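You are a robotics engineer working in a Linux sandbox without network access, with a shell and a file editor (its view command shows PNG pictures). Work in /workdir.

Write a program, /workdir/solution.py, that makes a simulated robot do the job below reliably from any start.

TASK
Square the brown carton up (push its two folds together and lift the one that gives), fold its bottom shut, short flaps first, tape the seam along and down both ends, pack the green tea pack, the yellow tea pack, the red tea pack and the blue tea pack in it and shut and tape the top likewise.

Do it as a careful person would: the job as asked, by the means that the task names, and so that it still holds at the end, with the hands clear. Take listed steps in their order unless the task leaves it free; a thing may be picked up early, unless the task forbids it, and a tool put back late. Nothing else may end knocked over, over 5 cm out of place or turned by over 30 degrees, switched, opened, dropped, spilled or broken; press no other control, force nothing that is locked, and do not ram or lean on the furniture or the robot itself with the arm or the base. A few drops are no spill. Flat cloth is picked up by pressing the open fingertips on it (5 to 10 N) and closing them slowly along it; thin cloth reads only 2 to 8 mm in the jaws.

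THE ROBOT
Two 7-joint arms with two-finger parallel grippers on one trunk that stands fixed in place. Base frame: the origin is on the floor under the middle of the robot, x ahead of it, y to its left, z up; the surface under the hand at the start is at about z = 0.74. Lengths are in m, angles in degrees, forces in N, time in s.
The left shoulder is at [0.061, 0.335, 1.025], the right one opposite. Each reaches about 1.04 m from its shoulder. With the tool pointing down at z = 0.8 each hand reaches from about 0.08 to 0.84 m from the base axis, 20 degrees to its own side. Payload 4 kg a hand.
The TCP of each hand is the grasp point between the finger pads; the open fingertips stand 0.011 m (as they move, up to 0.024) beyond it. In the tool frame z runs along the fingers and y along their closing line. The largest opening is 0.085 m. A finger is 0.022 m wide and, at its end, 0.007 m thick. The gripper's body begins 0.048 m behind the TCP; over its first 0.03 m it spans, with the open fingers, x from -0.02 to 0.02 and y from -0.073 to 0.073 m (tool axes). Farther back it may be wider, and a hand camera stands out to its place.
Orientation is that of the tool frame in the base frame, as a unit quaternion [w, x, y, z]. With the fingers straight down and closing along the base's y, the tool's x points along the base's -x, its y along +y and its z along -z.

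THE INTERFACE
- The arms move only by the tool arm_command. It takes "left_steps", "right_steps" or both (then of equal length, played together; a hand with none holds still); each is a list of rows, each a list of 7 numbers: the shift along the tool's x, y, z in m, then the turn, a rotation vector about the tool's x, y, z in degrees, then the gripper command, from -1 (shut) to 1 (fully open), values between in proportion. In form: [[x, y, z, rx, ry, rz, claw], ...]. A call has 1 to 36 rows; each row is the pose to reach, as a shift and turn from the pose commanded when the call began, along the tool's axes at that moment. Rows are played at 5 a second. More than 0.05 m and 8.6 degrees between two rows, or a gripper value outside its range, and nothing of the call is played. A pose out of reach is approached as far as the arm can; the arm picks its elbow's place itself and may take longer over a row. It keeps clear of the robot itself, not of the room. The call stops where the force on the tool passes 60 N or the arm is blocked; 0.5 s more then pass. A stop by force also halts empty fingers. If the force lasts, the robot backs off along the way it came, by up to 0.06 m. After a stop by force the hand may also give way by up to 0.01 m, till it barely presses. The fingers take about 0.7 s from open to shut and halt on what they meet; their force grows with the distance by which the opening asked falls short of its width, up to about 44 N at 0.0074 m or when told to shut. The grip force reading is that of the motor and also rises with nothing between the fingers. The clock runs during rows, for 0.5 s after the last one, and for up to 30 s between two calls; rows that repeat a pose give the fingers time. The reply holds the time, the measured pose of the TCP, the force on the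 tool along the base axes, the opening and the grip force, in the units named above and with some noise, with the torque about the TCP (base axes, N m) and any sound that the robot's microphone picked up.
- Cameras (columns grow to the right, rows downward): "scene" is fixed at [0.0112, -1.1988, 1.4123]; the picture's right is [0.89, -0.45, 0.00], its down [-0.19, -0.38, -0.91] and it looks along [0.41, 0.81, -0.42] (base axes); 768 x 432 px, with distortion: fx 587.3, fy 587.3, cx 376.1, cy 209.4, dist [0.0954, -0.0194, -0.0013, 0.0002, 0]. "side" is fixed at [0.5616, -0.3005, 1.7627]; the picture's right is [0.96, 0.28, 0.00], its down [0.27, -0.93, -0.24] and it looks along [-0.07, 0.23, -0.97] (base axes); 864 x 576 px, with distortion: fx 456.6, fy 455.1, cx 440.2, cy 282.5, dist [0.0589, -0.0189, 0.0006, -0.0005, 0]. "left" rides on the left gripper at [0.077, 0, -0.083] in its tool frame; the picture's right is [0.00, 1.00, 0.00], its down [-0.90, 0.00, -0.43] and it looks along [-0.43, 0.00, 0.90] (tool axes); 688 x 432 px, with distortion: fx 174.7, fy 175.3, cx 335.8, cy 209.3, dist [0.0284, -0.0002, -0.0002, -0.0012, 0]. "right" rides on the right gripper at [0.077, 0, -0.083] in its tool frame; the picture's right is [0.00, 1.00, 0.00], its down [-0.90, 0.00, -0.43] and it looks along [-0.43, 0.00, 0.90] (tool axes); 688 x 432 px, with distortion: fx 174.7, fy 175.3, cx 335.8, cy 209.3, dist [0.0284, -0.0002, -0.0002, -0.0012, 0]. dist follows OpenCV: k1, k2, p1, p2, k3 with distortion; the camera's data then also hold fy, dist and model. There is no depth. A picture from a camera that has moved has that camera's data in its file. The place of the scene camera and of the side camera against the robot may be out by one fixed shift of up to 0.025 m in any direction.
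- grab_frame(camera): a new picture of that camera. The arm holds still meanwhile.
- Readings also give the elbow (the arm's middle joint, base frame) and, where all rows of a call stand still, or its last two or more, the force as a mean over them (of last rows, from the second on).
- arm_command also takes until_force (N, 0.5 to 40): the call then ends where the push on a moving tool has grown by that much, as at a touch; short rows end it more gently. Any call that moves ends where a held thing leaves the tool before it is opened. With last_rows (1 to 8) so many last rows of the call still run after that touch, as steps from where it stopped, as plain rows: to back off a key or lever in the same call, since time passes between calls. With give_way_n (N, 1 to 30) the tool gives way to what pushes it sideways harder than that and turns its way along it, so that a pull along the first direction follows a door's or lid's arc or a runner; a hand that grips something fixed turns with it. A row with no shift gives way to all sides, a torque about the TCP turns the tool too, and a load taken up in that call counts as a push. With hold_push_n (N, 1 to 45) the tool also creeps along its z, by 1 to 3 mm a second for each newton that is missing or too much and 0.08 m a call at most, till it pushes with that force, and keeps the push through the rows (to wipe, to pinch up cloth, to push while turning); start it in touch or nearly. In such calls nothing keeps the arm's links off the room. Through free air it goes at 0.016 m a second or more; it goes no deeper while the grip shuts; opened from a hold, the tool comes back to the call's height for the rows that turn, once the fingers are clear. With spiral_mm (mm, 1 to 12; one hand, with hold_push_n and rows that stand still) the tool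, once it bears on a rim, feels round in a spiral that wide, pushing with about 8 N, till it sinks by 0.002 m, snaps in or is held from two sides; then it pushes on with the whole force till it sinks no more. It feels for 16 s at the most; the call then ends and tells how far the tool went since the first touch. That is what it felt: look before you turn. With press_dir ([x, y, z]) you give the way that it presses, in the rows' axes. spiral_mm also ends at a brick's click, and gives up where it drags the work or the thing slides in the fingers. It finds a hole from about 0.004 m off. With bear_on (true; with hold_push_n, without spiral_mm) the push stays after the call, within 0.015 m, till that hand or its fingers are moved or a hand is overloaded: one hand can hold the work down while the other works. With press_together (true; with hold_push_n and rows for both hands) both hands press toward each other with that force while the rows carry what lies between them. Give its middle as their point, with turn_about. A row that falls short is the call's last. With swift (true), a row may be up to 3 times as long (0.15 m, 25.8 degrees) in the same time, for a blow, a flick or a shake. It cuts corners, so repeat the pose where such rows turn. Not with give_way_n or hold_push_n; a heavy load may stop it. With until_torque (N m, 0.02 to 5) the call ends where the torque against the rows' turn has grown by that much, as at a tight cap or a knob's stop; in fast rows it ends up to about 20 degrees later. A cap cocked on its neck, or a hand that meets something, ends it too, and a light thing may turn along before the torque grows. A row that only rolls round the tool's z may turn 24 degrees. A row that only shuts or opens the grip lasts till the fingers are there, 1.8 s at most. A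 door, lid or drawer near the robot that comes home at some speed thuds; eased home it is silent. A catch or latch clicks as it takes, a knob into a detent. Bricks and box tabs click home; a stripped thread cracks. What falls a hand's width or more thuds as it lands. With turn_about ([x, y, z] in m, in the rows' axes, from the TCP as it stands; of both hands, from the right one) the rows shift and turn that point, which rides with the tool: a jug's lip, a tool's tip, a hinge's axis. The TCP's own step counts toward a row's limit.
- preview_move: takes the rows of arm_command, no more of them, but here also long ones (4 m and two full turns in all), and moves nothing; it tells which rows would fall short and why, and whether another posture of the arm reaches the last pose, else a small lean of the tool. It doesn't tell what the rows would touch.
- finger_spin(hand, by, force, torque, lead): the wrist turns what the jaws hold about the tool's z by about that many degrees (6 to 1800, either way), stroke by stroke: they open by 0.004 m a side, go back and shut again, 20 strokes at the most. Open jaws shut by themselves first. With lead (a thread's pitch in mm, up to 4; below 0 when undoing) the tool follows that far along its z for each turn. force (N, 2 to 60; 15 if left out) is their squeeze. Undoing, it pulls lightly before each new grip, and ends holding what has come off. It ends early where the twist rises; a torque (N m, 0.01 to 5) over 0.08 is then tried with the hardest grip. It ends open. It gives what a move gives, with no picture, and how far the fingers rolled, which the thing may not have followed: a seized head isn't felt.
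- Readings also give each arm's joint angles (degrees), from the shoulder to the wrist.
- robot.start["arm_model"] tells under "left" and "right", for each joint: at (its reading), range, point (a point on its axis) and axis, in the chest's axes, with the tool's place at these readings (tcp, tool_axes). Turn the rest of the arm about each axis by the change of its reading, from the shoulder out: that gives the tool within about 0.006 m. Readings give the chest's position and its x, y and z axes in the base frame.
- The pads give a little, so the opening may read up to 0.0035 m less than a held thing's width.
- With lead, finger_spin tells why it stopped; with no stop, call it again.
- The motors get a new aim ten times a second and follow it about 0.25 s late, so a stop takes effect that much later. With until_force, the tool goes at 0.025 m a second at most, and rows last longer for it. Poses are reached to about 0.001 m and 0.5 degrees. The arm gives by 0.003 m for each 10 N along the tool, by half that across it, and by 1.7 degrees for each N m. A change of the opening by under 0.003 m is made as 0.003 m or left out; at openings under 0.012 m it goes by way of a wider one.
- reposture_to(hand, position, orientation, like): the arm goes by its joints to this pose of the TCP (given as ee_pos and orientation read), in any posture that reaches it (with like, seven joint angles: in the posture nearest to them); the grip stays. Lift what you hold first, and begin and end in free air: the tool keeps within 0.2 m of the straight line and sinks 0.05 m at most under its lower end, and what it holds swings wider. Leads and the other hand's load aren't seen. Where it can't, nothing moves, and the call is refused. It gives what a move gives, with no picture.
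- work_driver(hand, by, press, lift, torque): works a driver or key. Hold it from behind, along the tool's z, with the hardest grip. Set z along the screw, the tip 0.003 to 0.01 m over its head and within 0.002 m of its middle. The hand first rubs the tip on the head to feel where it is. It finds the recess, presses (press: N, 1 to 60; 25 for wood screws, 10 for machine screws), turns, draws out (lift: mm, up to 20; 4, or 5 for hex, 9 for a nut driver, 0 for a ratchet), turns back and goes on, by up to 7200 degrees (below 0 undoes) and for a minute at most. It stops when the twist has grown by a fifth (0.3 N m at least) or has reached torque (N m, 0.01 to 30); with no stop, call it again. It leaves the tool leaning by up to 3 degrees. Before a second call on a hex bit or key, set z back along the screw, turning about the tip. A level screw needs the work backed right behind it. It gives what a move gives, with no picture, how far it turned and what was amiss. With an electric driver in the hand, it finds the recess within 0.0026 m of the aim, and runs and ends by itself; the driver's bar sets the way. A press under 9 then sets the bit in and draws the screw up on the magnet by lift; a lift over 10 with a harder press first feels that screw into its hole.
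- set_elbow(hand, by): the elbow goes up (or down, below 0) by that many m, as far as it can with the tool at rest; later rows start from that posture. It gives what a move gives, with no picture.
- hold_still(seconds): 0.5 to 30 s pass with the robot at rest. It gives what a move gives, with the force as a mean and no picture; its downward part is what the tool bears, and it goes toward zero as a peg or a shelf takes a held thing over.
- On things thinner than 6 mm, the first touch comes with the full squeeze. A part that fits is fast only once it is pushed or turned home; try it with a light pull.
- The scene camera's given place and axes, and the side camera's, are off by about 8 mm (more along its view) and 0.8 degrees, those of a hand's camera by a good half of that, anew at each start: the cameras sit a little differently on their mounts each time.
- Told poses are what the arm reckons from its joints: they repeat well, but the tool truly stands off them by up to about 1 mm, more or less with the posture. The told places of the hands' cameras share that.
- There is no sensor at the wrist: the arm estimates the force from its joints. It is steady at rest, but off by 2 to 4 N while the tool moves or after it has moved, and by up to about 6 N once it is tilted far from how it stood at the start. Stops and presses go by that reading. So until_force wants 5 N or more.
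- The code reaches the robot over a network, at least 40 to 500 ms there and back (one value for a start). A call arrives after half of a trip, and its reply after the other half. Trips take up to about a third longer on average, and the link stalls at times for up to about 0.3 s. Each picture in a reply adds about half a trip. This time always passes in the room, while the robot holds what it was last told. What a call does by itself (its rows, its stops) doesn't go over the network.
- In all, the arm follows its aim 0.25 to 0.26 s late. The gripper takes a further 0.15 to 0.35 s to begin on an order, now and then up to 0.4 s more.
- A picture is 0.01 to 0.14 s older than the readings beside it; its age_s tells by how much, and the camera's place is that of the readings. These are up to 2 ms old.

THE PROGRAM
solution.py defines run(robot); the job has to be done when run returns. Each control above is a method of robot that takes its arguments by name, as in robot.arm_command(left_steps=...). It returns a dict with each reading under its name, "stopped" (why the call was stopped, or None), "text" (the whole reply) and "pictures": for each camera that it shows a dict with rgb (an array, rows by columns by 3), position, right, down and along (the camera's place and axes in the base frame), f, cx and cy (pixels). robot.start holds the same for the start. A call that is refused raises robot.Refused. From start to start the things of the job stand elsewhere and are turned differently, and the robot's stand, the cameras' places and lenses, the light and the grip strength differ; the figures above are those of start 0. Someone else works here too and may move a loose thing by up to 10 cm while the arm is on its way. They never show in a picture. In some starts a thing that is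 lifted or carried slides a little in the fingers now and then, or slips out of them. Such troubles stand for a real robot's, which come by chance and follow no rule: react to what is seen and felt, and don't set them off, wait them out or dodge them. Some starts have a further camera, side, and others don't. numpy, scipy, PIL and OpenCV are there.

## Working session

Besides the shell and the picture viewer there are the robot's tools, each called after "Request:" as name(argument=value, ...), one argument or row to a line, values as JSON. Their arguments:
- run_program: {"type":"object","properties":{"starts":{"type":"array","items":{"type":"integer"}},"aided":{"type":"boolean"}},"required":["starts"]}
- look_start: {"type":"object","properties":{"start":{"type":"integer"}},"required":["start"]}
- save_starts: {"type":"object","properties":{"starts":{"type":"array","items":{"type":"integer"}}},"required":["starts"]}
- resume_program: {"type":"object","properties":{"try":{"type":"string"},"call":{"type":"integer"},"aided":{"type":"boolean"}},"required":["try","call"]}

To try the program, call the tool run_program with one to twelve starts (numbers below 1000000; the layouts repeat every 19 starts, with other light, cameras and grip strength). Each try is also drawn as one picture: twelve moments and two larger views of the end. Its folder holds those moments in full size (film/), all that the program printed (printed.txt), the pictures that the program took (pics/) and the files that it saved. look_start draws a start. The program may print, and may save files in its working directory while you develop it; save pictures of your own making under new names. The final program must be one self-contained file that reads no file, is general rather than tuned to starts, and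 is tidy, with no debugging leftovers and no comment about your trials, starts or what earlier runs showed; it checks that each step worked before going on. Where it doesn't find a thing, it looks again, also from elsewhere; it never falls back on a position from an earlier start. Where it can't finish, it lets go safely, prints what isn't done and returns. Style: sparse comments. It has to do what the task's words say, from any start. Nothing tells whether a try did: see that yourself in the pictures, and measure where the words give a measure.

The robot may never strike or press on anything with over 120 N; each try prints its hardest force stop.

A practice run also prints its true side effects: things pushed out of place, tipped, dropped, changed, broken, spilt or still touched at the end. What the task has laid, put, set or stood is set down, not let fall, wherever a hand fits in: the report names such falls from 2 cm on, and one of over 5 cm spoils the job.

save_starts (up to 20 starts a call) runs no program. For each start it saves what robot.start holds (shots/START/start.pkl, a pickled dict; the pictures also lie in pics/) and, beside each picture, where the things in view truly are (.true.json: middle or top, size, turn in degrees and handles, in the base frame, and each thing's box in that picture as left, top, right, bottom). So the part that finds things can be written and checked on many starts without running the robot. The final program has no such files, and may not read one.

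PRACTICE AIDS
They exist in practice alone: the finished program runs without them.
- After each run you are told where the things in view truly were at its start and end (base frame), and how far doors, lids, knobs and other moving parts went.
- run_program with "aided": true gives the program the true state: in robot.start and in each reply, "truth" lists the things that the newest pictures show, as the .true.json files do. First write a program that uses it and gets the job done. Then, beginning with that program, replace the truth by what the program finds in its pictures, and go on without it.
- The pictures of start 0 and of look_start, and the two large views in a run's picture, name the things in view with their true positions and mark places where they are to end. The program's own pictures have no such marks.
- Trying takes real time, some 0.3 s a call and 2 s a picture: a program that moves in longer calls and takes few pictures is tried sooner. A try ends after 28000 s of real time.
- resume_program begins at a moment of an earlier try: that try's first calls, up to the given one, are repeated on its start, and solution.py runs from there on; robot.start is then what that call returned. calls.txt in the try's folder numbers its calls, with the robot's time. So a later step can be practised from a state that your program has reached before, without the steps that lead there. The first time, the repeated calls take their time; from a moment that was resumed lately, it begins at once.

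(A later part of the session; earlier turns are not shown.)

View /workdir/runs/068_start119/film.png

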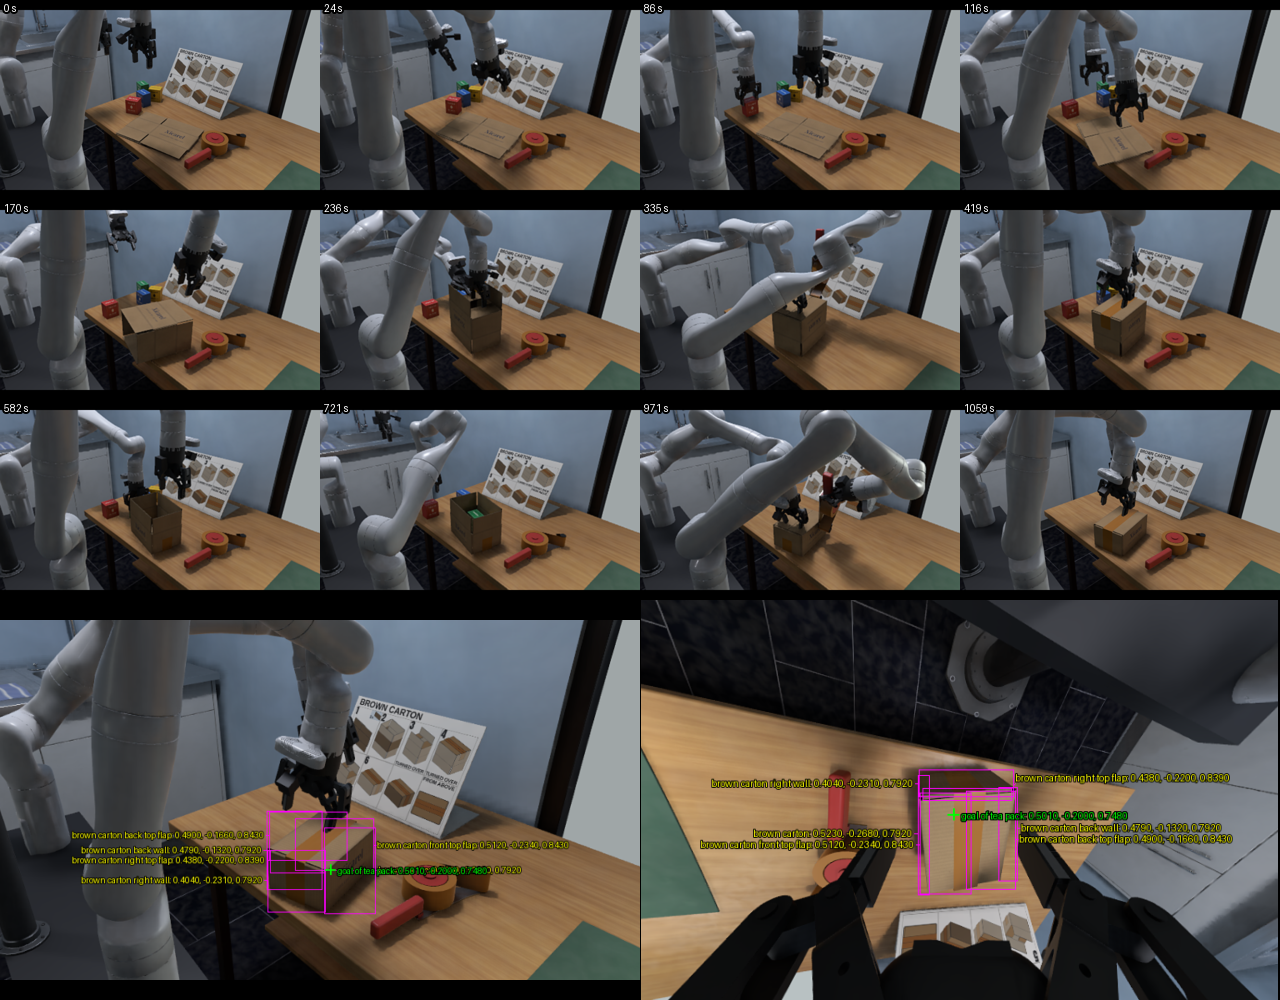

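```bash
cd /workdir && cat src/base.py src/kin.py src/arms.py
```

```text
"""Sets up a flat carton, tapes its bottom, packs four tea packs in it and tapes its top.

The things are found by fitting their shapes to the pictures of the hand cameras. Each step is chosen from
what was last seen, so a step that fails is looked at and done again.
"""
import collections
import contextlib
import dataclasses
import functools
import itertools
import math
import re

import cv2
import numpy as np
from scipy import ndimage, optimize
from scipy.spatial.transform import Rotation as Rot

L, R = "left", "right"
X, Y, Z = np.eye(3)
SIDES = ((L, -1), (R, 1))
TABLE, OPEN = 0.74, 0.085


class Trouble(Exception):
    """A step did not go as planned."""


def vec(*a):
    return np.array(a, float)


def sind(deg):
    return math.sin(math.radians(deg))


def cosd(deg):
    return math.cos(math.radians(deg))


def wrap(deg, period=360):
    return (deg + period / 2) % period - period / 2


def bearing(v):
    return math.degrees(math.atan2(v[1], v[0]))


def unit(v):
    return np.asarray(v, float) / np.linalg.norm(v)


def turn(axis, deg):
    return Rot.from_rotvec(unit(axis) * math.radians(deg)).as_matrix()


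def pose(p=(0, 0, 0), rot=None):
    T = np.eye(4)
    T[:3, 3] = p
    if rot is not None:
        T[:3, :3] = rot
    return T


def level(x, y, z, yaw):
    return pose((x, y, z), turn(Z, yaw))


def inv(T):
    return pose(-T[:3, :3].T @ T[:3, 3], T[:3, :3].T)


def carry(T, pts):
    return np.asarray(pts, float) @ T[:3, :3].T + T[:3, 3]


def shifted(T, d):
    return pose(T[:3, 3] + d, T[:3, :3])


def about(point, axis, deg):
    rot = turn(axis, deg)
    return pose(np.asarray(point, float) - rot @ np.asarray(point, float), rot)


def aim(z, x):
    """Tool axes with the fingers along z and the camera on the side of x."""
    z = unit(z)
    x = unit(np.asarray(x, float) - z * np.dot(x, z))
    return np.column_stack([x, np.cross(z, x), z])


def tool_at(point, rot, local):
    """The pose with these axes that puts its own point `local` on `point`."""
    return pose(np.asarray(point, float) - rot @ np.asarray(local, float), rot)


def rotvec(rot):
    return Rot.from_matrix(rot).as_rotvec()


def apart(A, B):
    return (np.linalg.norm(A[:3, 3] - B[:3, 3]),
            math.degrees(np.linalg.norm(rotvec(A[:3, :3].T @ B[:3, :3]))))


def off(A, B):
    """How far two poses lie apart, with a degree counted as 2 mm."""
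    return np.dot(apart(A, B), (1, 0.002))


def blend(A, B, t):
    rot = A[:3, :3] @ Rot.from_rotvec(t * rotvec(A[:3, :3].T @ B[:3, :3])).as_matrix()
    return pose(A[:3, 3] * (1 - t) + B[:3, 3] * t, rot)


def tip(gap):
    """How far the fingertips stand beyond the TCP."""
    return float(np.interp(gap, (0, 0.02, 0.05, 0.075, OPEN), (0.024, 0.0238, 0.0205, 0.0144, 0.011)))


def hand_balls(T, gap):
    """The hand as balls, its camera first: rows of x, y, z and radius."""
    fingers = [(0, s * y, z, r) for s in (1, -1) for y, z, r in (
        (gap / 2 + 0.003, tip(gap) - 0.008, 0.014), (gap / 2 + 0.008, tip(gap) - 0.03, 0.018),
        (gap / 4 + 0.031, -0.042, 0.023), (0.03, -0.062, 0.025))]
    body = [(0, 0, -0.08, 0.035)] + [(0, 0, z, 0.045) for z in np.arange(-0.12, -0.32, -0.045)]
    balls = np.array([(0.083, 0, -0.095, 0.022)] + fingers + body)
    return np.column_stack([carry(T, balls[:, :3]), balls[:, 3]])


def skew(a):
    return np.array([[0, -a[2], a[1]], [a[2], 0, -a[0]], [-a[1], a[0], 0]])


def mirrored(q, i):
    """The same shape of the arm, with joint i bent the other way."""
    return np.r_[q[:i - 1], q[i - 1] + math.pi, -q[i], q[i + 1] + math.pi, q[i + 2:]]


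class Chain:
    """Kinematics of one arm, from the model that the robot gives."""

    def __init__(self, model, chest):
        self.zero = np.radians(model["at"])
        self.low, self.high = np.radians(np.array(model["range"])).T
        self.points = carry(chest, model["point"])
        self.axes = np.array([unit(chest[:3, :3] @ a) for a in model["axis"]])
        self.k = np.array([skew(a) for a in self.axes])
        self.kk = self.k @ self.k
        axes = Rot.from_matrix(np.array(model["tool_axes"]).T).as_matrix()
        self.tool = chest @ pose(model["tcp"], axes)

    def forward(self, q):
        d = q - self.zero
        steps = np.eye(3) + np.sin(d)[:, None, None] * self.k + (1 - np.cos(d))[:, None, None] * self.kk
        rot, shift = np.eye(3), np.zeros(3)
        points, axes = np.empty((7, 3)), np.empty((7, 3))
        for i in range(7):
            points[i], axes[i] = rot @ self.points[i] + shift, rot @ self.axes[i]
            rot = rot @ steps[i]
            shift = points[i] - rot @ self.points[i]
        return pose(shift, rot) @ self.tool, points, axes

    def balls(self, q, gap=OPEN, tool=None):
        T, points, _ = self.forward(q)
        links = np.vstack([np.linspace(points[i], points[i + 2], 7) for i in (1, 3)])
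        return np.vstack([hand_balls(T if tool is None else tool, gap)[1:], np.column_stack([links, [0.055] * 14])])

    def solve(self, T, q, rounds=30, free=False):
        """Joints near q that reach T, and how far they miss it."""
        q = np.array(q, float)
        for _ in range(rounds):
            at, points, axes = self.forward(q)
            err = np.r_[T[:3, 3] - at[:3, 3], 0.3 * rotvec(T[:3, :3] @ at[:3, :3].T)]
            miss = np.linalg.norm(err)
            if miss < 2e-4:
                break
            J = np.vstack([np.cross(axes, at[:3, 3] - points).T, 0.3 * axes.T])
            dq = J.T @ np.linalg.solve(J @ J.T + 4e-4 * np.eye(6), err)
            q = q + dq * min(1, 0.4 / (np.abs(dq).max() + 1e-9))
            if not free:
                q = np.clip(q, self.low, self.high)
        return q, miss

    def margin(self, q):
        """Degrees left to the nearest joint stop; an elbow that is low, near the trunk or swung inward counts alike."""
        _, shoulder, _, elbow, _, wrist, _ = self.forward(q)[1]
        a, b = elbow - shoulder, wrist - shoulder
        inward = (a[0] * b[1] - a[1] * b[0]) / math.hypot(*b[:2]) * np.sign(shoulder[1])
        return min(math.degrees(min((q - self.low).min(), (self.high - q).min())), 100 * (0.22 - inward),
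                   200 * (np.linalg.norm(elbow[:2]) - 0.13), 200 * (elbow[2] - TABLE - 0.2))

    def follow(self, path, q):
        """The joints at the end of a path and the least margin on it, below zero if it falls short."""
        least = 180.0
        for T in path:
            q, miss = self.solve(T, q, 8)
            least = min(least, self.margin(q) if miss < 1e-3 else -1000 * miss)
        return q, least

    def eased(self, T):
        """T with the hand leant toward the shoulder as far as an easy reach needs."""
        shoulder = self.points[1]
        upper, fore = (np.linalg.norm(self.points[i + 2] - self.points[i]) for i in (1, 3))
        for _ in range(10):
            out = T[:3, 3] - 0.31 * T[:3, 2] - shoulder
            far = np.linalg.norm(out)
            bend = math.degrees(math.acos(np.clip((far ** 2 + fore ** 2 - upper ** 2) / (2 * far * fore), -1, 1)))
            if far < 0.7 and unit(turn(np.cross(Z, out), bend) @ out) @ T[:3, 2] > cosd(103):
                break
            T = pose(T[:3, 3], turn(np.cross(T[:3, 2], T[:3, 3] - shoulder), 5) @ T[:3, :3])
        return T

    def postures(self, T, q):
        """Joint sets that reach T, with the elbow swung round and the wrist both ways."""
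        found = []
        out = math.atan2(*(T[:3, 3] - 0.31 * T[:3, 2] - self.points[1])[1::-1]) * self.axes[0][2]
        for seed in [q] + [(out, 0.6, 0, 1.5, roll, 1, roll) for roll in (0, 1.5, -1.5)]:
            first, miss = self.solve(T, seed, 40, free=True)
            if miss < 1e-3 and first[3] > 0:
                break
        else:
            return []
        for sense in (1, -1):
            now, way = first, None
            for _ in range(14):
                now, miss = self.solve(T, now, 4, free=True)
                at, points, axes = self.forward(now)
                if way is not None or sense > 0:
                    ahead = max(now, mirrored(now, 1), key=lambda c: math.cos(c[0] - out) + math.sin(c[1]))
                    for c in (ahead, mirrored(ahead, 5)):
                        c = (c + math.pi) % (2 * math.pi) - math.pi
                        if miss < 1e-3 and self.margin(c) > 0:
                            found.append(c)
                null = np.linalg.svd(np.vstack([np.cross(axes, at[:3, 3] - points).T, axes.T]))[2][-1]
                way = null * (sense if way is None else np.sign(null @ way))
                now = now + 0.35 * way
        return found


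def swing(A, B, extra=0):
    """Poses from A to B; the roll about the fingers takes that many more full turns."""
    tilt = np.cross(A[:3, 2], B[:3, 2])
    lean = math.atan2(np.linalg.norm(tilt), A[:3, 2] @ B[:3, 2])
    tilt = tilt / (np.linalg.norm(tilt) + 1e-12) * lean
    rest = (Rot.from_rotvec(tilt).as_matrix() @ A[:3, :3]).T @ B[:3, :3]
    roll = math.degrees(math.atan2(rest[1, 0], rest[0, 0])) + 360 * extra
    n = max(1, math.ceil(math.hypot(roll, math.degrees(lean)) / 8.4), math.ceil(apart(A, B)[0] / 0.048))
    return [pose(A[:3, 3] * (1 - t) + B[:3, 3] * t,
                 Rot.from_rotvec(tilt * t).as_matrix() @ A[:3, :3] @ turn(Z, roll * t))
            for t in np.arange(1, n + 1) / n]


def stepped(way, shift=0.05, angle=12):
    """The poses of a way after its first, with more put between them."""
    out = []
    for A, B in zip(way, way[1:]):
        d, a = apart(A, B)
        n = max(1, math.ceil(d / shift), math.ceil(a / angle))
        out += [blend(A, B, (k + 1) / n) for k in range(n)]
    return out


def raised(T, z):
    return shifted(T, max(0, z - T[2, 3]) * Z)


def worth(margin):
    return min(margin, 12 + 0.1 * margin)


class Arms:
    """Moves the hands along poses that are given in the base frame."""

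    def __init__(self, robot):
        self.robot, self.last = robot, robot.start
        chest = pose(self.last["chest position"], np.array(self.last["chest axes"]).T)
        self.chain = {h: Chain(self.last["arm_model"][h], chest) for h in (L, R)}
        self.aim = {h: self.at(h) for h in (L, R)}
        self.opening = {L: OPEN, R: OPEN}

    def at(self, h):
        w, x, y, z = self.last[h + "_orientation"]
        return pose(self.last[h + "_ee_pos"], Rot.from_quat([x, y, z, w]).as_matrix())

    def squeeze(self, h):
        return self.last[h + "_grasp_force"]

    def gap(self, h):
        return self.last[h + "_finger_gap"]

    def joints(self, h):
        return np.radians(self.last[h + "_joint angles"])

    def balls(self, h):
        return self.chain[h].balls(self.joints(h), self.gap(h), self.at(h))

    def above(self, h, T, z):
        return self.chain[h].eased(raised(T, z))

    def wait(self, seconds):
        self.last = self.robot.hold_still(seconds=seconds)

    def row(self, h, T):
        step = inv(self.aim[h]) @ T
        claw = np.clip(2 * self.opening[h] / OPEN - 1, -1, 1)
        return [float(v) for v in (*step[:3, 3], *np.degrees(rotvec(step[:3, :3])), claw)]

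    def move(self, ways, speed=0.2, spin=40, slack=0.01, **options):
        """Takes the hands together through their poses; true if it ended early at a touch."""
        ways = {h: [self.aim[h]] + (w if isinstance(w, list) else [w]) for h, w in ways.items()}
        rows = []
        for i in range(min(len(w) for w in ways.values()) - 1):
            far = np.max([apart(w[i], w[i + 1]) for w in ways.values()], 0)
            n = max(1, math.ceil(5 * max(far[0] / speed, far[1] / spin) - 1e-6))
            rows += [{h: blend(w[i], w[i + 1], (k + 1) / n) for h, w in ways.items()} for k in range(n)]
        while rows:
            part = rows[:36]
            steps = {h + "_steps": [self.row(h, r[h]) for r in part] for h in part[0]}
            try:
                self.last = self.robot.arm_command(**steps, **options)
            except self.robot.Refused as refusal:
                raise Trouble(refusal) from None
            why, text = self.last["stopped"] or "", self.last["text"]
            wanted = self.aim | part[-1]
            self.aim = {h: self.at(h) if why or h + " hand out of reach" in text else T for h, T in wanted.items()}
            rest = rows[int(re.search(r"\d+", why + " 1").group()) - 1:] or rows[-1:]
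            if "as was asked" in why:
                self.aim |= {h: pose(self.aim[h][:3, 3], T[:3, :3]) for h, T in rest[0].items()}
                return True
            if "left the tool" in why:
                # Also told when a push merely ends, so the grip is checked by the steps themselves.
                ways = {h: [r.get(h, T) for r in rest] for h, T in wanted.items()}
                return self.move(ways, speed, spin, slack, **options)
            if why or max(off(self.aim[h], T) for h, T in part[-1].items()) > slack:
                raise Trouble(why or "a pose was out of reach")
            rows = rows[36:]
        return False

    def grip(self, gaps):
        self.opening.update(gaps)
        self.move({h: self.aim[h] for h in gaps})

    def realign(self, hands):
        """After a stop under load the aim is known only roughly; a free hand at rest shows it."""
        if any(off(self.aim[h], self.at(h)) > 0.003 for h in hands):
            self.wait(0.5)
            self.aim |= {h: self.at(h) for h in hands if np.linalg.norm(self.last[h + "_wrist_force"]) < 9}

    def posture(self, h, way):
        """A posture that follows the way, not needlessly far from the present one, and its margin."""
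        chain, path, now = self.chain[h], way[:1] + stepped(way), self.joints(h)
        best = -1e9, -1e9, now
        for q in chain.postures(way[0], now):
            cost = np.abs(q - now).max() + 5 * (q[5] * now[5] < -0.8)
            if worth(chain.margin(q)) - cost > best[0]:
                margin = chain.follow(path, q)[1]
                best = max(best, (worth(margin) - cost, margin, q), key=lambda b: b[0])
        return best[1:]

    def reposture(self, h, T, q, splits=2):
        """Goes by the joints; where that is refused, by way of a posture half way there."""
        x, y, z, w = Rot.from_matrix(T[:3, :3]).as_quat()
        try:
            self.last = self.robot.reposture_to(hand=h, position=T[:3, 3].tolist(), orientation=[w, x, y, z],
                                                like=np.degrees(q).tolist())
        except self.robot.Refused:
            if not splits:
                raise Trouble(f"the {h} arm found no way to its next posture") from None
            half = (self.joints(h) + q) / 2
            while self.chain[h].forward(half)[0][2, 3] < TABLE + 0.4 and half[1] > -0.5:
                half[1] -= 0.1
            self.reposture(h, self.chain[h].forward(half)[0], half, splits - 1)
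            return self.reposture(h, T, q, splits - 1)
        self.aim[h] = T
        if self.last["stopped"]:
            self.aim = {h: self.at(h) for h in self.aim}
            raise Trouble(self.last["stopped"])

    def lead_in(self, h, way):
        """The best path to the start of the way in the present posture, and the margin over both."""
        paths = [swing(self.aim[h], way[0], extra) for extra in (0, 1, -1)]
        return max(((p, self.chain[h].follow(p + stepped(way), self.joints(h))[1]) for p in paths), key=lambda f: f[1])

    def begin(self, ways, gaps=None, afresh=False):
        """Brings each hand to the start of its way, in a posture that can follow all of it."""
        def aside(h, T):
            return self.above(h, shifted(T, -0.1 * dict(SIDES)[h] * (len(ways) - 1) * Y), TABLE + 0.35)

        changes = {}
        for h, way in ways.items():
            margin = 0 if afresh else self.lead_in(h, way)[1]
            if margin < 7:
                better, q = self.posture(h, [aside(h, way[0])] + way)
                if better > margin + 2:
                    changes[h] = aside(h, way[0]), q
        if changes:
            self.move({h: aside(h, self.aim[h]) for h in ways}, slack=0.1)
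        for h, change in changes.items():
            self.reposture(h, *change)
        paths = {h: self.lead_in(h, way)[0] for h, way in ways.items()}
        n = max(len(p) for p in paths.values())
        self.opening.update(gaps or {})
        try:
            self.move({h: p + p[-1:] * (n - len(p)) for h, p in paths.items()}, 0.249, 42.9)
        except Trouble:
            if afresh or self.last["stopped"]:
                raise
            self.begin(ways, afresh=True)
        self.realign(ways)
```

```bash
cd /workdir && cat src/bench.py src/taper.py
```

```text
BOX_SEEN, PACK_SEEN, GUN_SEEN = 0.16, 0.16, 0.23
OUTLOOKS = ((0.47, 0.18, 0.35, 0, 0, 0), (0.45, 0.22, 0.3, 80, 0.1, 0.6), (0.48, 0.3, 0.35, 170, 0.45, 0),
            (0.44, 0.22, 0.3, 225, 0, 0), (0.48, 0.14, 0.3, 160, 0.4, 0.2))


class Bench:
    """What is known of the things on the table, and the looks and moves that all steps share."""

    def __init__(self, robot):
        self.arms = Arms(robot)
        self.eyes = Eyes(robot, self.arms)
        self.box = self.earlier = Box(0.48, -0.2, -90)
        self.gun = self.room = None
        self.packs, self.stowed = {}, {}

    def named(self, *but):
        packs = self.packs | {colour: self.box.middle() @ T for colour, T in self.stowed.items()}
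        solids = {colour: pack_solids(colour, T) for colour, T in packs.items()}
        solids["gun"] = [] if self.gun is None else gun_solids(self.gun)
        solids["carton"] = [] if "carton" in but else box_solids(self.box)
        return {name: some for name, some in solids.items() if name not in but}

    def things(self, *but):
        return [solid for some in self.named(*but).values() for solid in some]

    def packing(self):
        return self.box.sealed and len(self.stowed) < len(COLOURS)

    def look_around(self, outlooks=OUTLOOKS[:3], shift=0.0):
        views = []
        for x, y, z, spin, ahead, inward in outlooks:
            self.arms.begin({h: [pose((x, shift - 0.15 - s * y, max(TABLE + z, self.high() + 0.03)),
                                      aim((ahead, s * inward, -1), turn(Z, -s * spin) @ -X))] for h, s in SIDES},
                            {L: OPEN, R: OPEN})
            views += self.eyes.look()
        return views

    def expect(self, **changes):
        """Notes what a step should have made of the carton; the next look tells whether it did."""
        self.earlier, self.box = self.box, self.box.but(**changes)

    def match_box(self, views, reach=0.125, spin=15, held=()):
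        others = [*self.things("carton"), *held]
        box, score = sweep_box(views, self.box, reach, spin, others)
        variants = [self.earlier]
        if box.lying and not box.sealed:
            variants += [self.box.sheared(wall) for wall in (2, 12, 24, 38, 54, 70, 86)]
        elif not box.lying and not box.taped and not self.packing():
            variants += [self.box.but(flaps=flaps) for flaps in (UNFOLDED, (45, 45, 0, 0), FOLDED, SHUT)]
        rivals = [fit_box(views, variant, 0.04, spin, others) for variant in variants if variant != self.box]
        box, _ = best_of([(box, 1.1 * score)] + rivals)
        box, score = fit_box(views, box, 0.005, 2, others) if self.packing() else fit_shape(views, box, others)
        if score > BOX_SEEN:
            self.box = self.earlier = box
        return score > BOX_SEEN

    def follow_things(self, views):
        """Notes where a pack or the gun has gone, if the views show its place empty."""
        def shown(solids, name):
            match = Match(views, solids, self.things(name))
            return match.score(slack=1)[0] if match.count > 30 else math.nan

        for colour, T in self.packs.items():
            if shown(pack_solids(colour, T), colour) < 0.1:
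                found, score = sweep_pack(views, colour, RESTS, self.things(colour))
                if score and shown(pack_solids(colour, found), colour) > 0.33:
                    self.packs[colour] = found
        if self.gun is not None and shown(gun_solids(self.gun), "gun") < 0.15:
            found, _ = fit_gun(views, self.gun, 0.11, 25, self.things("gun"))
            if shown(gun_solids(found), "gun") > 0.36:
                self.gun = found

    def find_box(self):
        views = self.eyes.look()
        if self.match_box(views):
            return self.follow_things(views)
        for shift in (0, -0.08):
            if self.match_box(self.look_around(shift=shift), 0.28, 60):
                raise Trouble("the carton was not where it had been left")
        raise Trouble("the carton is not to be seen")

    def high(self):
        """A height at which the hands pass over the carton."""
        return max(TABLE + 0.2, self.box.middle()[2, 3] + (0.14 if self.box.lying else 0.18))

    def framed(self, h, way):
        """The way with a pose over its start and one over its end."""
        return [self.arms.above(h, way[0], self.high()), *way, self.arms.above(h, way[-1], self.high())]

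    def hover(self, ways, gaps=None):
        self.arms.begin({h: self.framed(h, w) for h, w in ways.items()}, gaps)

    def rise(self, *hands):
        self.arms.move({h: self.arms.above(h, self.arms.aim[h], self.high()) for h in hands or (L, R)}, slack=0.05)

    def approach(self, plan, gaps):
        """Hovers over the ways that `plan` gives for the carton, till a look finds it still there."""
        step = self.next_step()
        for _ in range(4):
            before = self.box
            self.hover(plan(), gaps)
            self.find_box()
            if self.next_step() != step:
                raise Trouble("things are not as the last step should have left them")
            if off(before.middle(), self.box.middle()) < 0.035:
                return plan()
        raise Trouble("the carton does not stay in one place")

    def lack(self, T, name, gap=OPEN):
        """By how many mm the hand lacks room at that pose by the thing named, and just before it."""
        balls = np.vstack([hand_balls(at, gap) for at in (T, T @ pose(-0.04 * Z), shifted(T, 0.06 * Z))])
        return 1000 * max(0, 0.003 - clearance(balls, self.things(name) + self.room.leaflet()))

    def descend(self, h, T, name, gently=False):
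        """Goes down to that pose, by touch if there is little room."""
        if not gently and self.lack(T, name, self.arms.gap(h)) < 6:
            self.arms.move({h: T})
        elif self.arms.move({h: T}, until_force=10):
            raise Trouble("the hand has no room")

    def easiest(self, h, ways, costs=None):
        """The number of the first way that the arm follows with ease and at no cost, else of the best."""
        best, number = -math.inf, 0
        for cost, i in sorted(zip(costs or [0] * len(ways), itertools.count()))[:90]:
            if 12 - cost > best:
                merit = min(12, self.arms.posture(h, self.framed(h, ways[i]))[0])
                merit += 3 * min(0, merit - 3) - cost
                if merit > best:
                    best, number = merit, i
        return number

    def park(self, h):
        y = self.room.packs + 0.5 if h == L else self.box.y - 0.2
        self.arms.begin({h: [pose((0.4, y, TABLE + 0.33), aim(-Z, X))]})


GUN_GRIP = pose((-0.183, 0.031, 0.004), turn(Y, -30) @ aim(-Z, X))
END, TOP = HALF[0] + CARD / 2 + ROLLER, LID + ROLLER

# The roller's x, y and z by the seam, whose x points away from the robot; the gun's lean; its push along x and z.
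READY = (0.03, -0.13, 0.035, 25, 0, 0)
TO_FAR_END = [READY, (0.06, -0.11, 0.085, 15, 0, 0), (0.1, 0, 0.09, 10, 0, 0), (END + 0.015, 0, 0.08, 5, 0, 0),
              (END + 0.012, 0, 0.002, 0, 0, 0)]
UP_FAR_END = [(END, 0, 0.002, 0, -9.5, 0), (END, 0, 0.046, 0, -9.5, 0), (END + 0.004, 0, 0.048, 0, 0, 0),
              (END + 0.003, 0, TOP + 0.013, 0, 0, 0), (0.085, 0, TOP + 0.011, -2, 0, 0)]
FAR_HALF = [(0.085, 0, TOP, -2, 0, -5), (0.045, 0, TOP, -6, 0, -5), (0, 0, TOP, -10, 0, -5)]
NEAR_HALF = [(-0.04, 0, TOP, 15, 0, -5), (-0.08, 0, TOP, 40, 0, -8), (-0.097, 0, TOP, 44, 0, -8),
             (-0.1, 0, TOP + 0.005, 46, 0, 0)]
TO_NEAR_END = [(-END - 0.007, 0, TOP + 0.003, 47, 0, 0), (-END - 0.006, 0, 0.044, 48, 0, 0)]
DOWN_NEAR_END = [(-END, 0, 0.042, 48, 10, 0), (-END, 0, -0.004, 48, 11.5, 0)]
CUT = [(-END, 0, -0.004, 25, 8, 0), (-END - 0.02, 0, 0.005, 28, 0, 0), (-END - 0.02, -0.13, 0.03, 25, 0, 0), READY]


def taping(row, grip, strength=30):
    """The tool pose for a row; the hand goes as far beyond it as the arm and jaws of that strength give."""
    *roller, lean, push_x, push_z = row
    T = pose(roller, turn(Y, -lean) @ np.column_stack([-Z, X, -Y])) @ grip
    force = vec(push_x, 0, push_z)
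    shift, twist = (np.interp(strength, (21, 44), give) for give in ((0.00045, 0.00065), (5.3, 3.7)))
    torque = np.cross(roller - T[:3, 3], force)[1]
    return pose(T[:3, 3] + force * (shift, 0, 0.001), turn(Y, twist * torque) @ T[:3, :3])


class Taper(Bench):
    """The steps with the tape gun."""

    gun_grip, strength = GUN_GRIP, 30

    def seam(self):
        return self.box.middle() @ level(0, 0, 0, 180)

    def along_seam(self, rows):
        return [self.seam() @ taping(row, self.gun_grip, self.strength) for row in rows]

    def seek_gun(self):
        for shift in (0, -0.1):
            gun, score = sweep_gun(self.look_around(shift=shift), GUN_RESTS, self.things("gun"))
            if score > GUN_SEEN:
                self.gun = gun
                return
        raise Trouble("the tape gun is not to be seen")

    def find_gun(self):
        views, others = self.eyes.look(R), self.things("gun")
        gun, score = fit_gun(views, self.gun, others=others)
        if score < 1.6 * GUN_SEEN:
            gun, score = fit_gun(views, self.gun, 0.12, 30, others)
        self.gun = gun if score > GUN_SEEN else None
        if self.gun is None:
            raise Trouble("the tape gun is not where it was")

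    def gun_way(self, gun, height=0.05):
        """From a place of the gun on the table to where it is held ready; it is carried low, clear of the edge."""
        def low(T):
            return shifted(T, (TABLE + height - corners(gun_solids(T @ inv(self.gun_grip)))[:, 2].min()) * Z)

        rest, ready = gun @ self.gun_grip, self.along_seam([READY])[0]
        y = ready[1, 3] - 0.06
        between = pose((np.clip(self.room.edge(y) + 0.14, 0.4, 0.48), y, TABLE + 0.22), blend(rest, ready, 0.6)[:3, :3])
        return [rest, *map(low, [rest, *stepped([rest, between, ready], 0.1, 25)]), ready]

    def take_gun(self, plan):
        """Grips the gun at the start of the way that `plan` gives."""
        arms = self.arms
        for _ in range(4):
            before, way = self.gun, plan()
            back = arms.above(R, way[0] @ pose(-0.12 * Z), 0)
            arms.begin({R: [arms.above(R, back, self.high()), back] + way}, {R: 0.06})
            self.descend(R, back, "gun")
            self.find_gun()
            if off(before, self.gun) < 0.03:
                break
        way = plan()
        self.descend(R, way[0] @ pose(-0.05 * Z), "gun")
        self.descend(R, way[0], "gun", gently=True)
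        arms.grip({R: 0})
        if not 0.017 < arms.gap(R) < 0.036:
            raise Trouble("the fingers missed the tape gun")
        self.strength = arms.squeeze(R)
        return way

    def holds_gun(self):
        return self.arms.gap(R) > 0.012

    def measure_gun(self):
        """Looks how the gun sits in the fingers; true if that is plain to see."""
        views, tool = self.eyes.look(R), self.arms.at(R)
        gun, score = fit_held_gun(views, tool @ inv(self.gun_grip), tool)
        if score > GUN_SEEN:
            self.gun_grip = inv(gun) @ tool
        return score > GUN_SEEN

    def check_gun(self, begun=False):
        """A strip that is begun is laid to its end, however the gun sits."""
        plain = self.measure_gun()
        shift, angle = apart(self.gun_grip, GUN_GRIP)
        if not self.holds_gun():
            raise Trouble("the tape gun slipped out of the fingers")
        if not begun and (not plain or shift > 0.016 or angle > 13):
            raise Trouble("the tape gun slid in the fingers")

    def lay_gun(self):
        """Puts the gun back where it lay at first."""
        arms, self.gun = self.arms, self.room.gun
        if self.holds_gun():
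            way = self.gun_way(self.gun, 0.05 if self.measure_gun() else 0.15)[:0:-1]
            gun = arms.aim[R] @ inv(self.gun_grip)
            if (inv(self.seam()) @ gun)[1, 3] > -0.12:
                clear = shifted(arms.aim[R], max(0, self.high() - 0.06 - gun[2, 3]) * Z)
                way = [clear, raised(way[0], clear[2, 3]), *way]
            arms.move({R: way}, slack=0.05)
        self.release_gun()

    def release_gun(self):
        arms = self.arms
        plain = self.holds_gun() and self.measure_gun()
        rest = self.gun @ self.gun_grip
        if plain:
            arms.move({R: [shifted(rest, 0.05 * Z), shifted(rest, 0.01 * Z)]})
        if self.holds_gun():
            arms.move({R: shifted(rest, -0.003 * Z)}, until_force=7)
        if not plain or not self.holds_gun():
            self.gun = None
        arms.grip({R: 0.06})
        arms.move({R: arms.aim[R] @ pose(-0.08 * Z)}, slack=0.05)

    def gun_astray(self):
        """Whether the gun has fallen over, or has left its place and could go back to it."""
        shift, angle = apart(self.gun @ GUN_MIDDLE, self.room.gun @ GUN_MIDDLE)
        home = np.pad(corners(gun_solids(self.room.gun)), ((0, 0), (0, 1)))
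        return self.gun[2, 2] < 0.99 or (shift > 0.035 or angle > 18) and clearance(home, self.things("gun")) > 0.01

    def right_gun(self):
        """Takes the gun back to its place. If it has fallen over, it is tipped a quarter turn toward its side plate."""
        def plan():
            rest = self.gun @ self.gun_grip
            return [rest, arms.above(R, rest, self.high())]

        arms, home = self.arms, self.room.gun @ GUN_MIDDLE
        roll = 90 * round(bearing(self.gun[2, 2::-1]) / 90)
        spot = GUN_GRIP[:3, 3] * (1, 1, 0) - 0.027 * bool(roll) * X
        grips = [(pose(spot, turn(X, askew - roll) @ turn(Y, lean) @ GUN_GRIP[:3, :3]), askew, lean)
                 for askew in range(-24, 25, 12) for lean in range(-15, 61, 15)]
        grips = [g for g in grips if clearance(hand_balls(g[0], 0.06)[:1], gun_solids(np.eye(4))) > 0.003]
        costs = [self.lack(self.gun @ grip, "gun", 0.06) + 0.2 * abs(askew) + 0.1 * abs(lean)
                 for grip, askew, lean in grips]
        self.gun_grip, askew, _ = grips[self.easiest(R, [[self.gun @ g[0]] for g in grips], costs)]
        self.park(L)
        arms.move({R: self.take_gun(plan)}, 0.1)
        self.gun_grip = about(spot, X, -askew) @ self.gun_grip
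        yaws, rest = range(-180, 180, 30), turn(X, roll / 3 if abs(roll) < 180 else -105)
        goals = [gun_lying(*home[:2, 3], bearing(home[:, 0]) + yaw, rest) for yaw in yaws]
        costs = [self.lack(G @ self.gun_grip, "gun", 0.06) + 0.03 * abs(yaw) + 8 * abs(sind(yaw))
                 for G, yaw in zip(goals, yaws)]
        self.gun = goals[self.easiest(R, [[G @ self.gun_grip] for G in goals], costs)]
        self.hover({R: [self.gun @ self.gun_grip]})
        self.release_gun()
        self.gun = None
        self.rise(R)

    def stroke(self, rows, speed):
        """Rolls through the rows. Where the roller catches and prises the fingers apart, it goes on without a push."""
        arms = self.arms
        for row in rows:
            before = arms.aim[R]
            arms.move({R: self.along_seam([row])}, speed, 20)
            if arms.gap(R) > 0.03:
                arms.move({R: shifted(before, 0.012 * bool(row[5]) * Z)}, speed, 20)
                self.check_gun(begun=True)
                arms.move({R: self.along_seam([(*row[:4], 0, 0)])}, speed, 20)
            if not self.holds_gun():
                raise Trouble("the tape gun slipped out of the fingers")

    def tape(self):
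        """Runs one strip up the far end, along the seam and down the near end."""
        arms = self.arms

        def hold(z):
            return self.seam() @ tool_at((-0.07, 0, LID + z), leaning(-X, 12, -1), (0.011, 0, tip(0.075)))

        def brace(z, out=0.0):
            return self.seam() @ tool_at((0.02, 0.045 + out, LID + z), leaning(Y, 45), (-0.011, 0, tip(0.075)))

        def plan():
            strip = TO_FAR_END + UP_FAR_END + FAR_HALF + NEAR_HALF + TO_NEAR_END + DOWN_NEAR_END + CUT
            return self.gun_way(self.gun) + self.along_seam(strip) + self.gun_way(self.room.gun)[::-1]

        self.park(R)
        self.approach(lambda: {L: [hold(0), hold(0.05), brace(0.05, 0.06), brace(0)]}, {L: 0.075})
        arms.move({L: hold(0.06)})
        arms.move({L: hold(-0.018)}, 0.05)
        self.gun_grip = GUN_GRIP
        self.take_gun(plan)
        try:
            arms.move({R: self.gun_way(self.gun)[1:]})
            self.check_gun()
            arms.move({R: self.along_seam(TO_FAR_END)})
            self.check_gun()
            self.stroke(UP_FAR_END, 0.04)
            self.check_gun(begun=True)
            self.stroke(FAR_HALF, 0.05)
            arms.move({L: hold(0.03)}, 0.06)
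            arms.move({L: [shifted(hold(0.05), 0.14 * self.seam()[:3, 1]), brace(0.05, 0.1)]})
            self.stroke(NEAR_HALF, 0.05)
            arms.move({L: [brace(0.05), brace(0.01)]})
            arms.move({L: [brace(-0.015), shifted(brace(-0.015), -0.004 * self.seam()[:3, 0])]}, 0.04)
            self.check_gun(begun=True)
            self.stroke(TO_NEAR_END + DOWN_NEAR_END, 0.035)
            arms.move({R: self.along_seam(CUT)}, 0.08, 20)
            self.expect(flaps=SHUT)
        except Trouble:
            arms.move({R: shifted(arms.aim[R], 0.02 * unit(arms.at(R)[:3, 3] - arms.aim[R][:3, 3] + 0.002 * Z))})
            raise
        finally:
            self.rise(L)
            self.lay_gun()
        self.rise(R)
        self.inspect()

    def inspect(self):
        B = self.box.middle()
        self.arms.begin({L: [B @ pose((-0.12, -0.05, LID + 0.09), aim((0, 0.3, -1), -X))],
                         R: [B @ pose((0.12, 0.05, LID + 0.09), aim((0, -0.2, -1), X))]}, {L: OPEN, R: OPEN})
        views = self.eyes.look()
        self.rise()
        if not self.match_box(views) or self.box.flaps != SHUT:
            raise Trouble("the flaps did not stay shut")
        if not all(tape_shown(views, self.box)):
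            raise Trouble("the tape did not stick all along")
        self.box = self.earlier = self.box.but(wall=90, taped=True)
```

```bash
cd /workdir && cat src/folder.py; ./mk final; python3 tmp/lint.py; wc solution.py; grep -n "#" solution.py; grep -n "open(\|truth\|pickle\|print(" solution.py
```

```text
def leaning(to, deg, camera=1):
    """Fingers down, the hand leaning toward `to`, with its camera on the upper side (1) or under (-1)."""
    return turn(np.cross(Z, to), deg) @ aim(-Z, -camera * unit(to))


def pushing(i, angle, height, rot, finger, half, along=0.0):
    """The tool pose whose fingertip, of half sizes `half`, holds flap i at that angle."""
    F = flap_frame(i, angle)
    out = CARD / 2 + np.abs(F[:3, 0] @ rot[:, :2]) @ half
    return tool_at(carry(F, (out, along, height)), rot, finger)


def front_wall(box):
    """The middle of the wall on which the carton lies, on the table."""
    return level(box.x, box.y, TABLE, box.yaw) @ pose((-WIDE / 2 * cosd(box.wall), 0, 0))


def opening(box):
    """Both hands' ways that push the folds together, lift the right one and let go."""
    C, ways = front_wall(box), {L: [], R: []}
    for a, over in ((2, -0.014), (2, 0.02), (5, 0.022), (8, 0.022), (12, 0.018), (18, 0.01), (30, 0.005), (40, 0.004)):
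        slide, bulge = 0.13 * (1 - cosd(a)), CARD * sind(a)
        folds = {L: (slide - LONG / 2 - bulge + over, 0, 0.0015),
                 R: (slide + LONG / 2 + WIDE * cosd(a) + 0.002 - over, 0, 0.002 + WIDE * (sind(a) - sind(2)))}
        for (h, s), lean in zip(SIDES, (7, -16)):
            ways[h].append(C @ tool_at(folds[h], leaning(s * X, lean), (0.011, 0, tip(0.075))))
    for h, away in ((L, (-0.012, 0, 0)), (R, (0.045, 0, -0.028))):
        ways[h].append(shifted(ways[h][-1], C[:3, :3] @ away))
    return ways


@functools.cache
def opening_balls():
    """The room that the carton and the hands take meanwhile."""
    card = itertools.product(np.linspace(-0.165, 0.195, 16), np.linspace(-0.118, 0.118, 11), [TABLE + 0.005], [0.005])
    return np.vstack([*card, *(hand_balls(way[i], 0.075) for way in opening(Box(0, 0, 0)).values() for i in (0, -1))])


class Folder(Bench):
    """The steps that shape the carton and move it."""

    def room_to_open(self, x, y, yaw):
        """How far each thing stays clear while the carton is opened at that place."""
        named = self.named("carton") | {"leaflet": self.room.leaflet()}
        back = inv(level(x, y, 0, yaw))
        return {name: clearance(opening_balls(), moved(back, solids)) for name, solids in named.items()}

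    def flat_place(self):
        """Where to open the carton. A pack counts for less than other things, since it can be set aside."""
        def cost(step):
            lacks = {name: max(0, 0.01 - room) for name, room in self.room_to_open(*usual + step).items()}
            return np.abs(step) @ (0.05, 0.05, 0.0002) + sum(min(lack, 0.01) if name in COLOURS else 3 * lack
                                                             for name, lack in lacks.items())
        y = self.room.packs - 0.225
        usual = vec(max(0.42, self.room.edge(y) + 0.135), y, -95)
        return dict(zip(("x", "y", "yaw"), usual + min(lattice((0.03, 0.06, 10), (0.015, 0.01, 5)), key=cost)))

    def laid_out(self):
        box, place = self.box, self.flat_place()
        if box.wall >= 6:
            return box.near(place, 0.08, 20)
        roomy = min(self.room_to_open(box.x, box.y, box.yaw).values()) > 0.002
        return box.near(place, 0.03, 10) if roomy else box.near(place, 0.01, 3)

    def lay_out(self):
        """Slides the flat carton to where both hands have room at its folds."""
        def plan():
            A, B = (self.box.but(wall=2, **changes).middle() for changes in ({}, place))
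            return {h: [blend(A, B, t) @ tool_at((0.12 * s, 0, 0.004), leaning(s * X, 15), (0, 0, 0.016))
                        for t in np.linspace(0, 1, 6)] for h, s in SIDES}
        place = self.flat_place()
        ways = self.approach(plan, {L: 0.075, R: 0.075})
        self.arms.move({h: shifted(w[0], 0.015 * Z) for h, w in ways.items()})
        self.arms.move({h: [shifted(T, -0.006 * Z) for T in w] for h, w in ways.items()}, 0.05, 20)
        self.expect(**place)
        self.rise()

    def open_up(self):
        """Pushes the folds together and lifts the right one, which gives."""
        ways = self.approach(lambda: opening(self.box), {L: 0.075, R: 0.075})
        self.arms.move({h: w[0] for h, w in ways.items()})
        self.arms.move({h: w[1:-1] for h, w in ways.items()}, 0.05)
        for h in (R, L):
            self.arms.move({h: ways[h][-1]}, 0.05)
        x, y, _ = carry(self.box.middle(), 0.03 * X)
        self.expect(x=x, y=y, wall=12)
        self.rise()

    def square_up(self):
        """Pushes the raised fold on past the square, since the card springs back."""
        def plan():
            C, first = front_wall(self.box), self.box.wall
            ways = {L: [], R: []}
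            for a, shy in [(first - 2, 0.016)] + [(a, 0) for a in np.linspace(first, 97, 18)]:
                slide = travel() * np.interp(a, (max(first, 25), max(first + 1, 85)), (0, 1))
                x = slide - LONG / 2 - CARD * sind(a) + np.interp(a, (15, 50), (0.008, 0.004)) * (not shy) - shy
                lean = np.interp(a, (30, 90), (0, 50))
                x += min(0.022 * sind(lean) * cosd(a) / sind(a), 0.012)
                spot = x, 0, 0.003 + 0.022 * sind(lean)
                ways[L].append(C @ tool_at(spot, leaning(-X, lean), (0.011, 0, tip(0.075))))
                ways[R].append(C @ on_top(slide + shy, a, 0.002))
            return ways

        def travel():
            goal = self.box.but(**self.room.work_place()).middle()
            return np.clip((inv(front_wall(self.box)) @ goal)[0, 3] + 0.04, 0, 0.16)

        def on_top(slide, a, above):
            rot = turn(Y, np.interp(a, (95, 125), (20, -3))) @ aim(-Z, Y)
            spot = slide + LONG / 2 + WIDE * cosd(a) - 0.051, 0, 2 * CARD + WIDE * sind(a) + above
            return tool_at(spot, rot, (0, -0.025, tip(0.05)))
        ways = self.approach(plan, {L: 0.075, R: 0.05})
        C = front_wall(self.box)
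        self.arms.move({h: w[0] for h, w in ways.items()})
        self.arms.move({h: w[1:] for h, w in ways.items()}, 0.06)
        self.arms.move({R: C @ on_top(travel(), 97, -0.004)}, 0.05)
        self.arms.move({L: [shifted(ways[L][-1], C[:3, :3] @ d) for d in (vec(-0.02, 0, 0.02), vec(-0.09, 0, 0.2))]})
        self.arms.move({R: [C @ on_top(travel(), a, -0.004) for a in np.arange(100, 138, 2.5)]}, 0.05)
        self.arms.wait(8)
        self.arms.move({R: [C @ on_top(travel(), a, 0) for a in range(130, 84, -5)]}, 0.06)
        x, y, _ = carry(C, (travel(), 0, 0))
        self.expect(x=x, y=y, wall=90)
        self.rise()

    def squeeze(self, frames, half, holds):
        """Both hands' ways that press the walls at +-half along x and follow the frames."""
        ways = {}
        for h, s in SIDES:
            options = []
            for spot, tilt, lean, camera in holds[h]:
                rot = turn(X, lean) @ leaning(s * X, tilt, camera)
                steps = [(frames[0], 0.035), (frames[0], 0.012)] + [(F, -0.007) for F in frames] + [(frames[-1], 0.025)]
                options.append([F @ tool_at(spot + s * (half + CARD / 2 + out) * X, rot, (0.011 * camera, 0, tip(0.06)))
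                                for F, out in steps])
            rooms = [clearance(np.vstack([hand_balls(T, 0.06) for T in way]), self.things("carton")) for way in options]
            ways[h] = options[self.easiest(h, options, [1000 * max(0, 0.004 - room) for room in rooms])]
        return ways

    def handle(self, plan, changes):
        ways = self.approach(plan, {L: 0.06, R: 0.06})
        self.arms.move({h: w[:2] for h, w in ways.items()})
        self.arms.move({h: w[2] for h, w in ways.items()}, 0.03)
        self.expect(**changes)
        self.arms.move({h: w[3:-1] for h, w in ways.items()}, 0.08, 30)
        self.arms.move({h: w[-1] for h, w in ways.items()}, 0.04)
        self.rise()

    def roll(self):
        """Rolls the carton a quarter turn away from the robot."""
        changes = dict(self.room.work_place(), lying=not self.box.lying)
        if self.box.taped:
            changes.update(sealed=True, taped=False, flaps=UNFOLDED)

        def plan():
            A, B = self.box.middle(), self.box.but(**changes).middle()
            out, under = B[2, 3] - TABLE, A[2, 3] - TABLE
            frames = [A]
            for a in range(0, 91, 6):
                F = blend(A, B, a / 90) @ pose(rot=turn(X, -a))
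                F[2, 3] = TABLE + under * cosd(a) + out * sind(a) + 0.01
                frames.append(F)
            frames.append(shifted(frames[-1], -0.009 * Z))
            spot = vec(0, -0.016, 0.022) if self.box.lying else vec(0, -0.02, 0.01)
            angles = (58, 50), (66, 50), (58, 35), (53, 58), (48, 50), (48, 58), (40, 52)
            holds = [(spot, tilt, lean, 1) for tilt, lean in angles]
            return self.squeeze(frames, HALF[0], {L: holds, R: holds})
        self.handle(plan, changes)

    def swivel(self, place):
        """Turns the carton on the table by its long walls."""
        def plan():
            A, B = (b.middle() @ level(0, 0, 0, 90) for b in (self.box, self.box.but(**place)))
            lift = 0.005 * (not self.box.sealed) * Z
            frames = [A] + [shifted(blend(A, B, t), lift) for t in np.linspace(0, 1, 12)] + [B]
            return self.squeeze(frames, HALF[1], {L: [(0.015 * Z, 28, -22, 1)], R: [(0.015 * Z, 15, 5, -1)]})
        self.handle(plan, place)

    def turn_lengthwise(self):
        self.swivel(self.room.tape_place())

    def turn_crosswise(self):
        self.swivel(self.room.work_place())

    def fold(self):
        """Folds the short flaps, then the long ones over them."""
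        arms = self.arms
        low, upright = leaning(-X, 65), aim(-Z, Y)

        def left(a):
            height = 0.036 / sind(max(a, 43))
            return self.box.middle() @ pushing(0, a, height, low, (0, 0, tip(0)), (0.011, 0.007), -0.02)

        def right(a):
            return self.box.middle() @ pushing(1, a, 0.056, upright, (0, 0.046, tip(OPEN)), (0.011, 0.0035), 0.02)

        def pinch(a, back=0.0):
            turned = flap_frame(2, a) @ inv(flap_frame(2, 0))
            return self.box.middle() @ turned @ tool_at((-0.083, -HALF[1], HINGE[1] + 0.052), low, (0, 0, back))

        def far(a):
            height = np.interp(a, (20, 90), (0.056, 0.036))
            return self.box.middle() @ pushing(3, a, height, upright, (0, 0, tip(OPEN)), (0.011, 0))

        self.approach(lambda: {L: [left(-25), left(90), pinch(0, 0.06), pinch(0), pinch(66)],
                               R: [right(-25), right(90), far(-20), far(88)]}, {L: 0, R: OPEN})
        begun = self.box.flaps[2] * (self.box.flaps[2] > 6)
        if max(self.box.flaps[2:]) < 20:
            arms.move({L: left(-25), R: right(-25)})
            angles = [(a, min(a, 45)) for a in range(-15, 86, 10)] + [(90, a) for a in range(52, 93, 10)]
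            arms.move({L: [left(a) for a, _ in angles], R: [right(a) for _, a in angles]}, 0.05)
            arms.move({L: left(90) @ pose((0.005, 0, -0.06))})
        arms.opening[L] = 0.035
        arms.move({L: [pinch(begun, 0.065), pinch(begun)]}, 0.1)
        arms.grip({L: 0})
        if not 0.0015 < arms.gap(L) < 0.006:
            raise Trouble("the fingers missed the long flap")
        arms.move({L: [pinch(a) for a in (3, 6, 9, 12, *range(18, 67, 6)) if a > min(begun, 60)]})
        over = self.box.middle()[2, 3] + HINGE[1] + FLAP + 0.025
        arms.move({R: [raised(right(90), over), raised(far(-20), over), far(-20)]})
        arms.move({R: [far(a) for a in range(-12, 89, 10)]}, 0.05)
        arms.move({L: [pinch(a) for a in (59, 52, 45, 38)]})
        arms.grip({L: 0.028})
        arms.move({L: pinch(38, 0.06)}, 0.08)
        arms.move({R: [far(a) for a in (70, 55, 40, 25)]}, 0.08)
        self.expect(flaps=FOLDED)
        self.rise()
unused run
 2003 11900 92799 solution.py
333:                # Also told when a push merely ends, so the grip is checked by the steps themselves.
550:# Middle and spread of the hue, and the least saturation.
1400:# The roller's x, y and z by the seam, whose x points away from the robot; the gun's lean; its push along x and z.
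1210:    def room_to_open(self, x, y, yaw):
1219:            lacks = {name: max(0, 0.01 - room) for name, room in self.room_to_open(*usual + step).items()}
1230:        roomy = min(self.room_to_open(box.x, box.y, box.yaw).values()) > 0.002
1927:        rooms = self.room_to_open(**self.flat_place()) if self.box.wall < 6 else {}
1984:            print(f"{step.__name__}: {trouble}")
2003:    print("Not done: " + ", ".join(job.undone()) if job.undone() else "The carton is packed and taped.")
```

```bash
cd /workdir && ./mk final && md5sum solution.py && tail -8 solution.py
```

```text
f127d9e9480d0792e791f564da52bede  solution.py


@np.errstate(divide="ignore", invalid="ignore")
def run(robot):
    job = Job(robot)
    job.work()
    job.let_go()
    print("Not done: " + ", ".join(job.undone()) if job.undone() else "The carton is packed and taped.")
```

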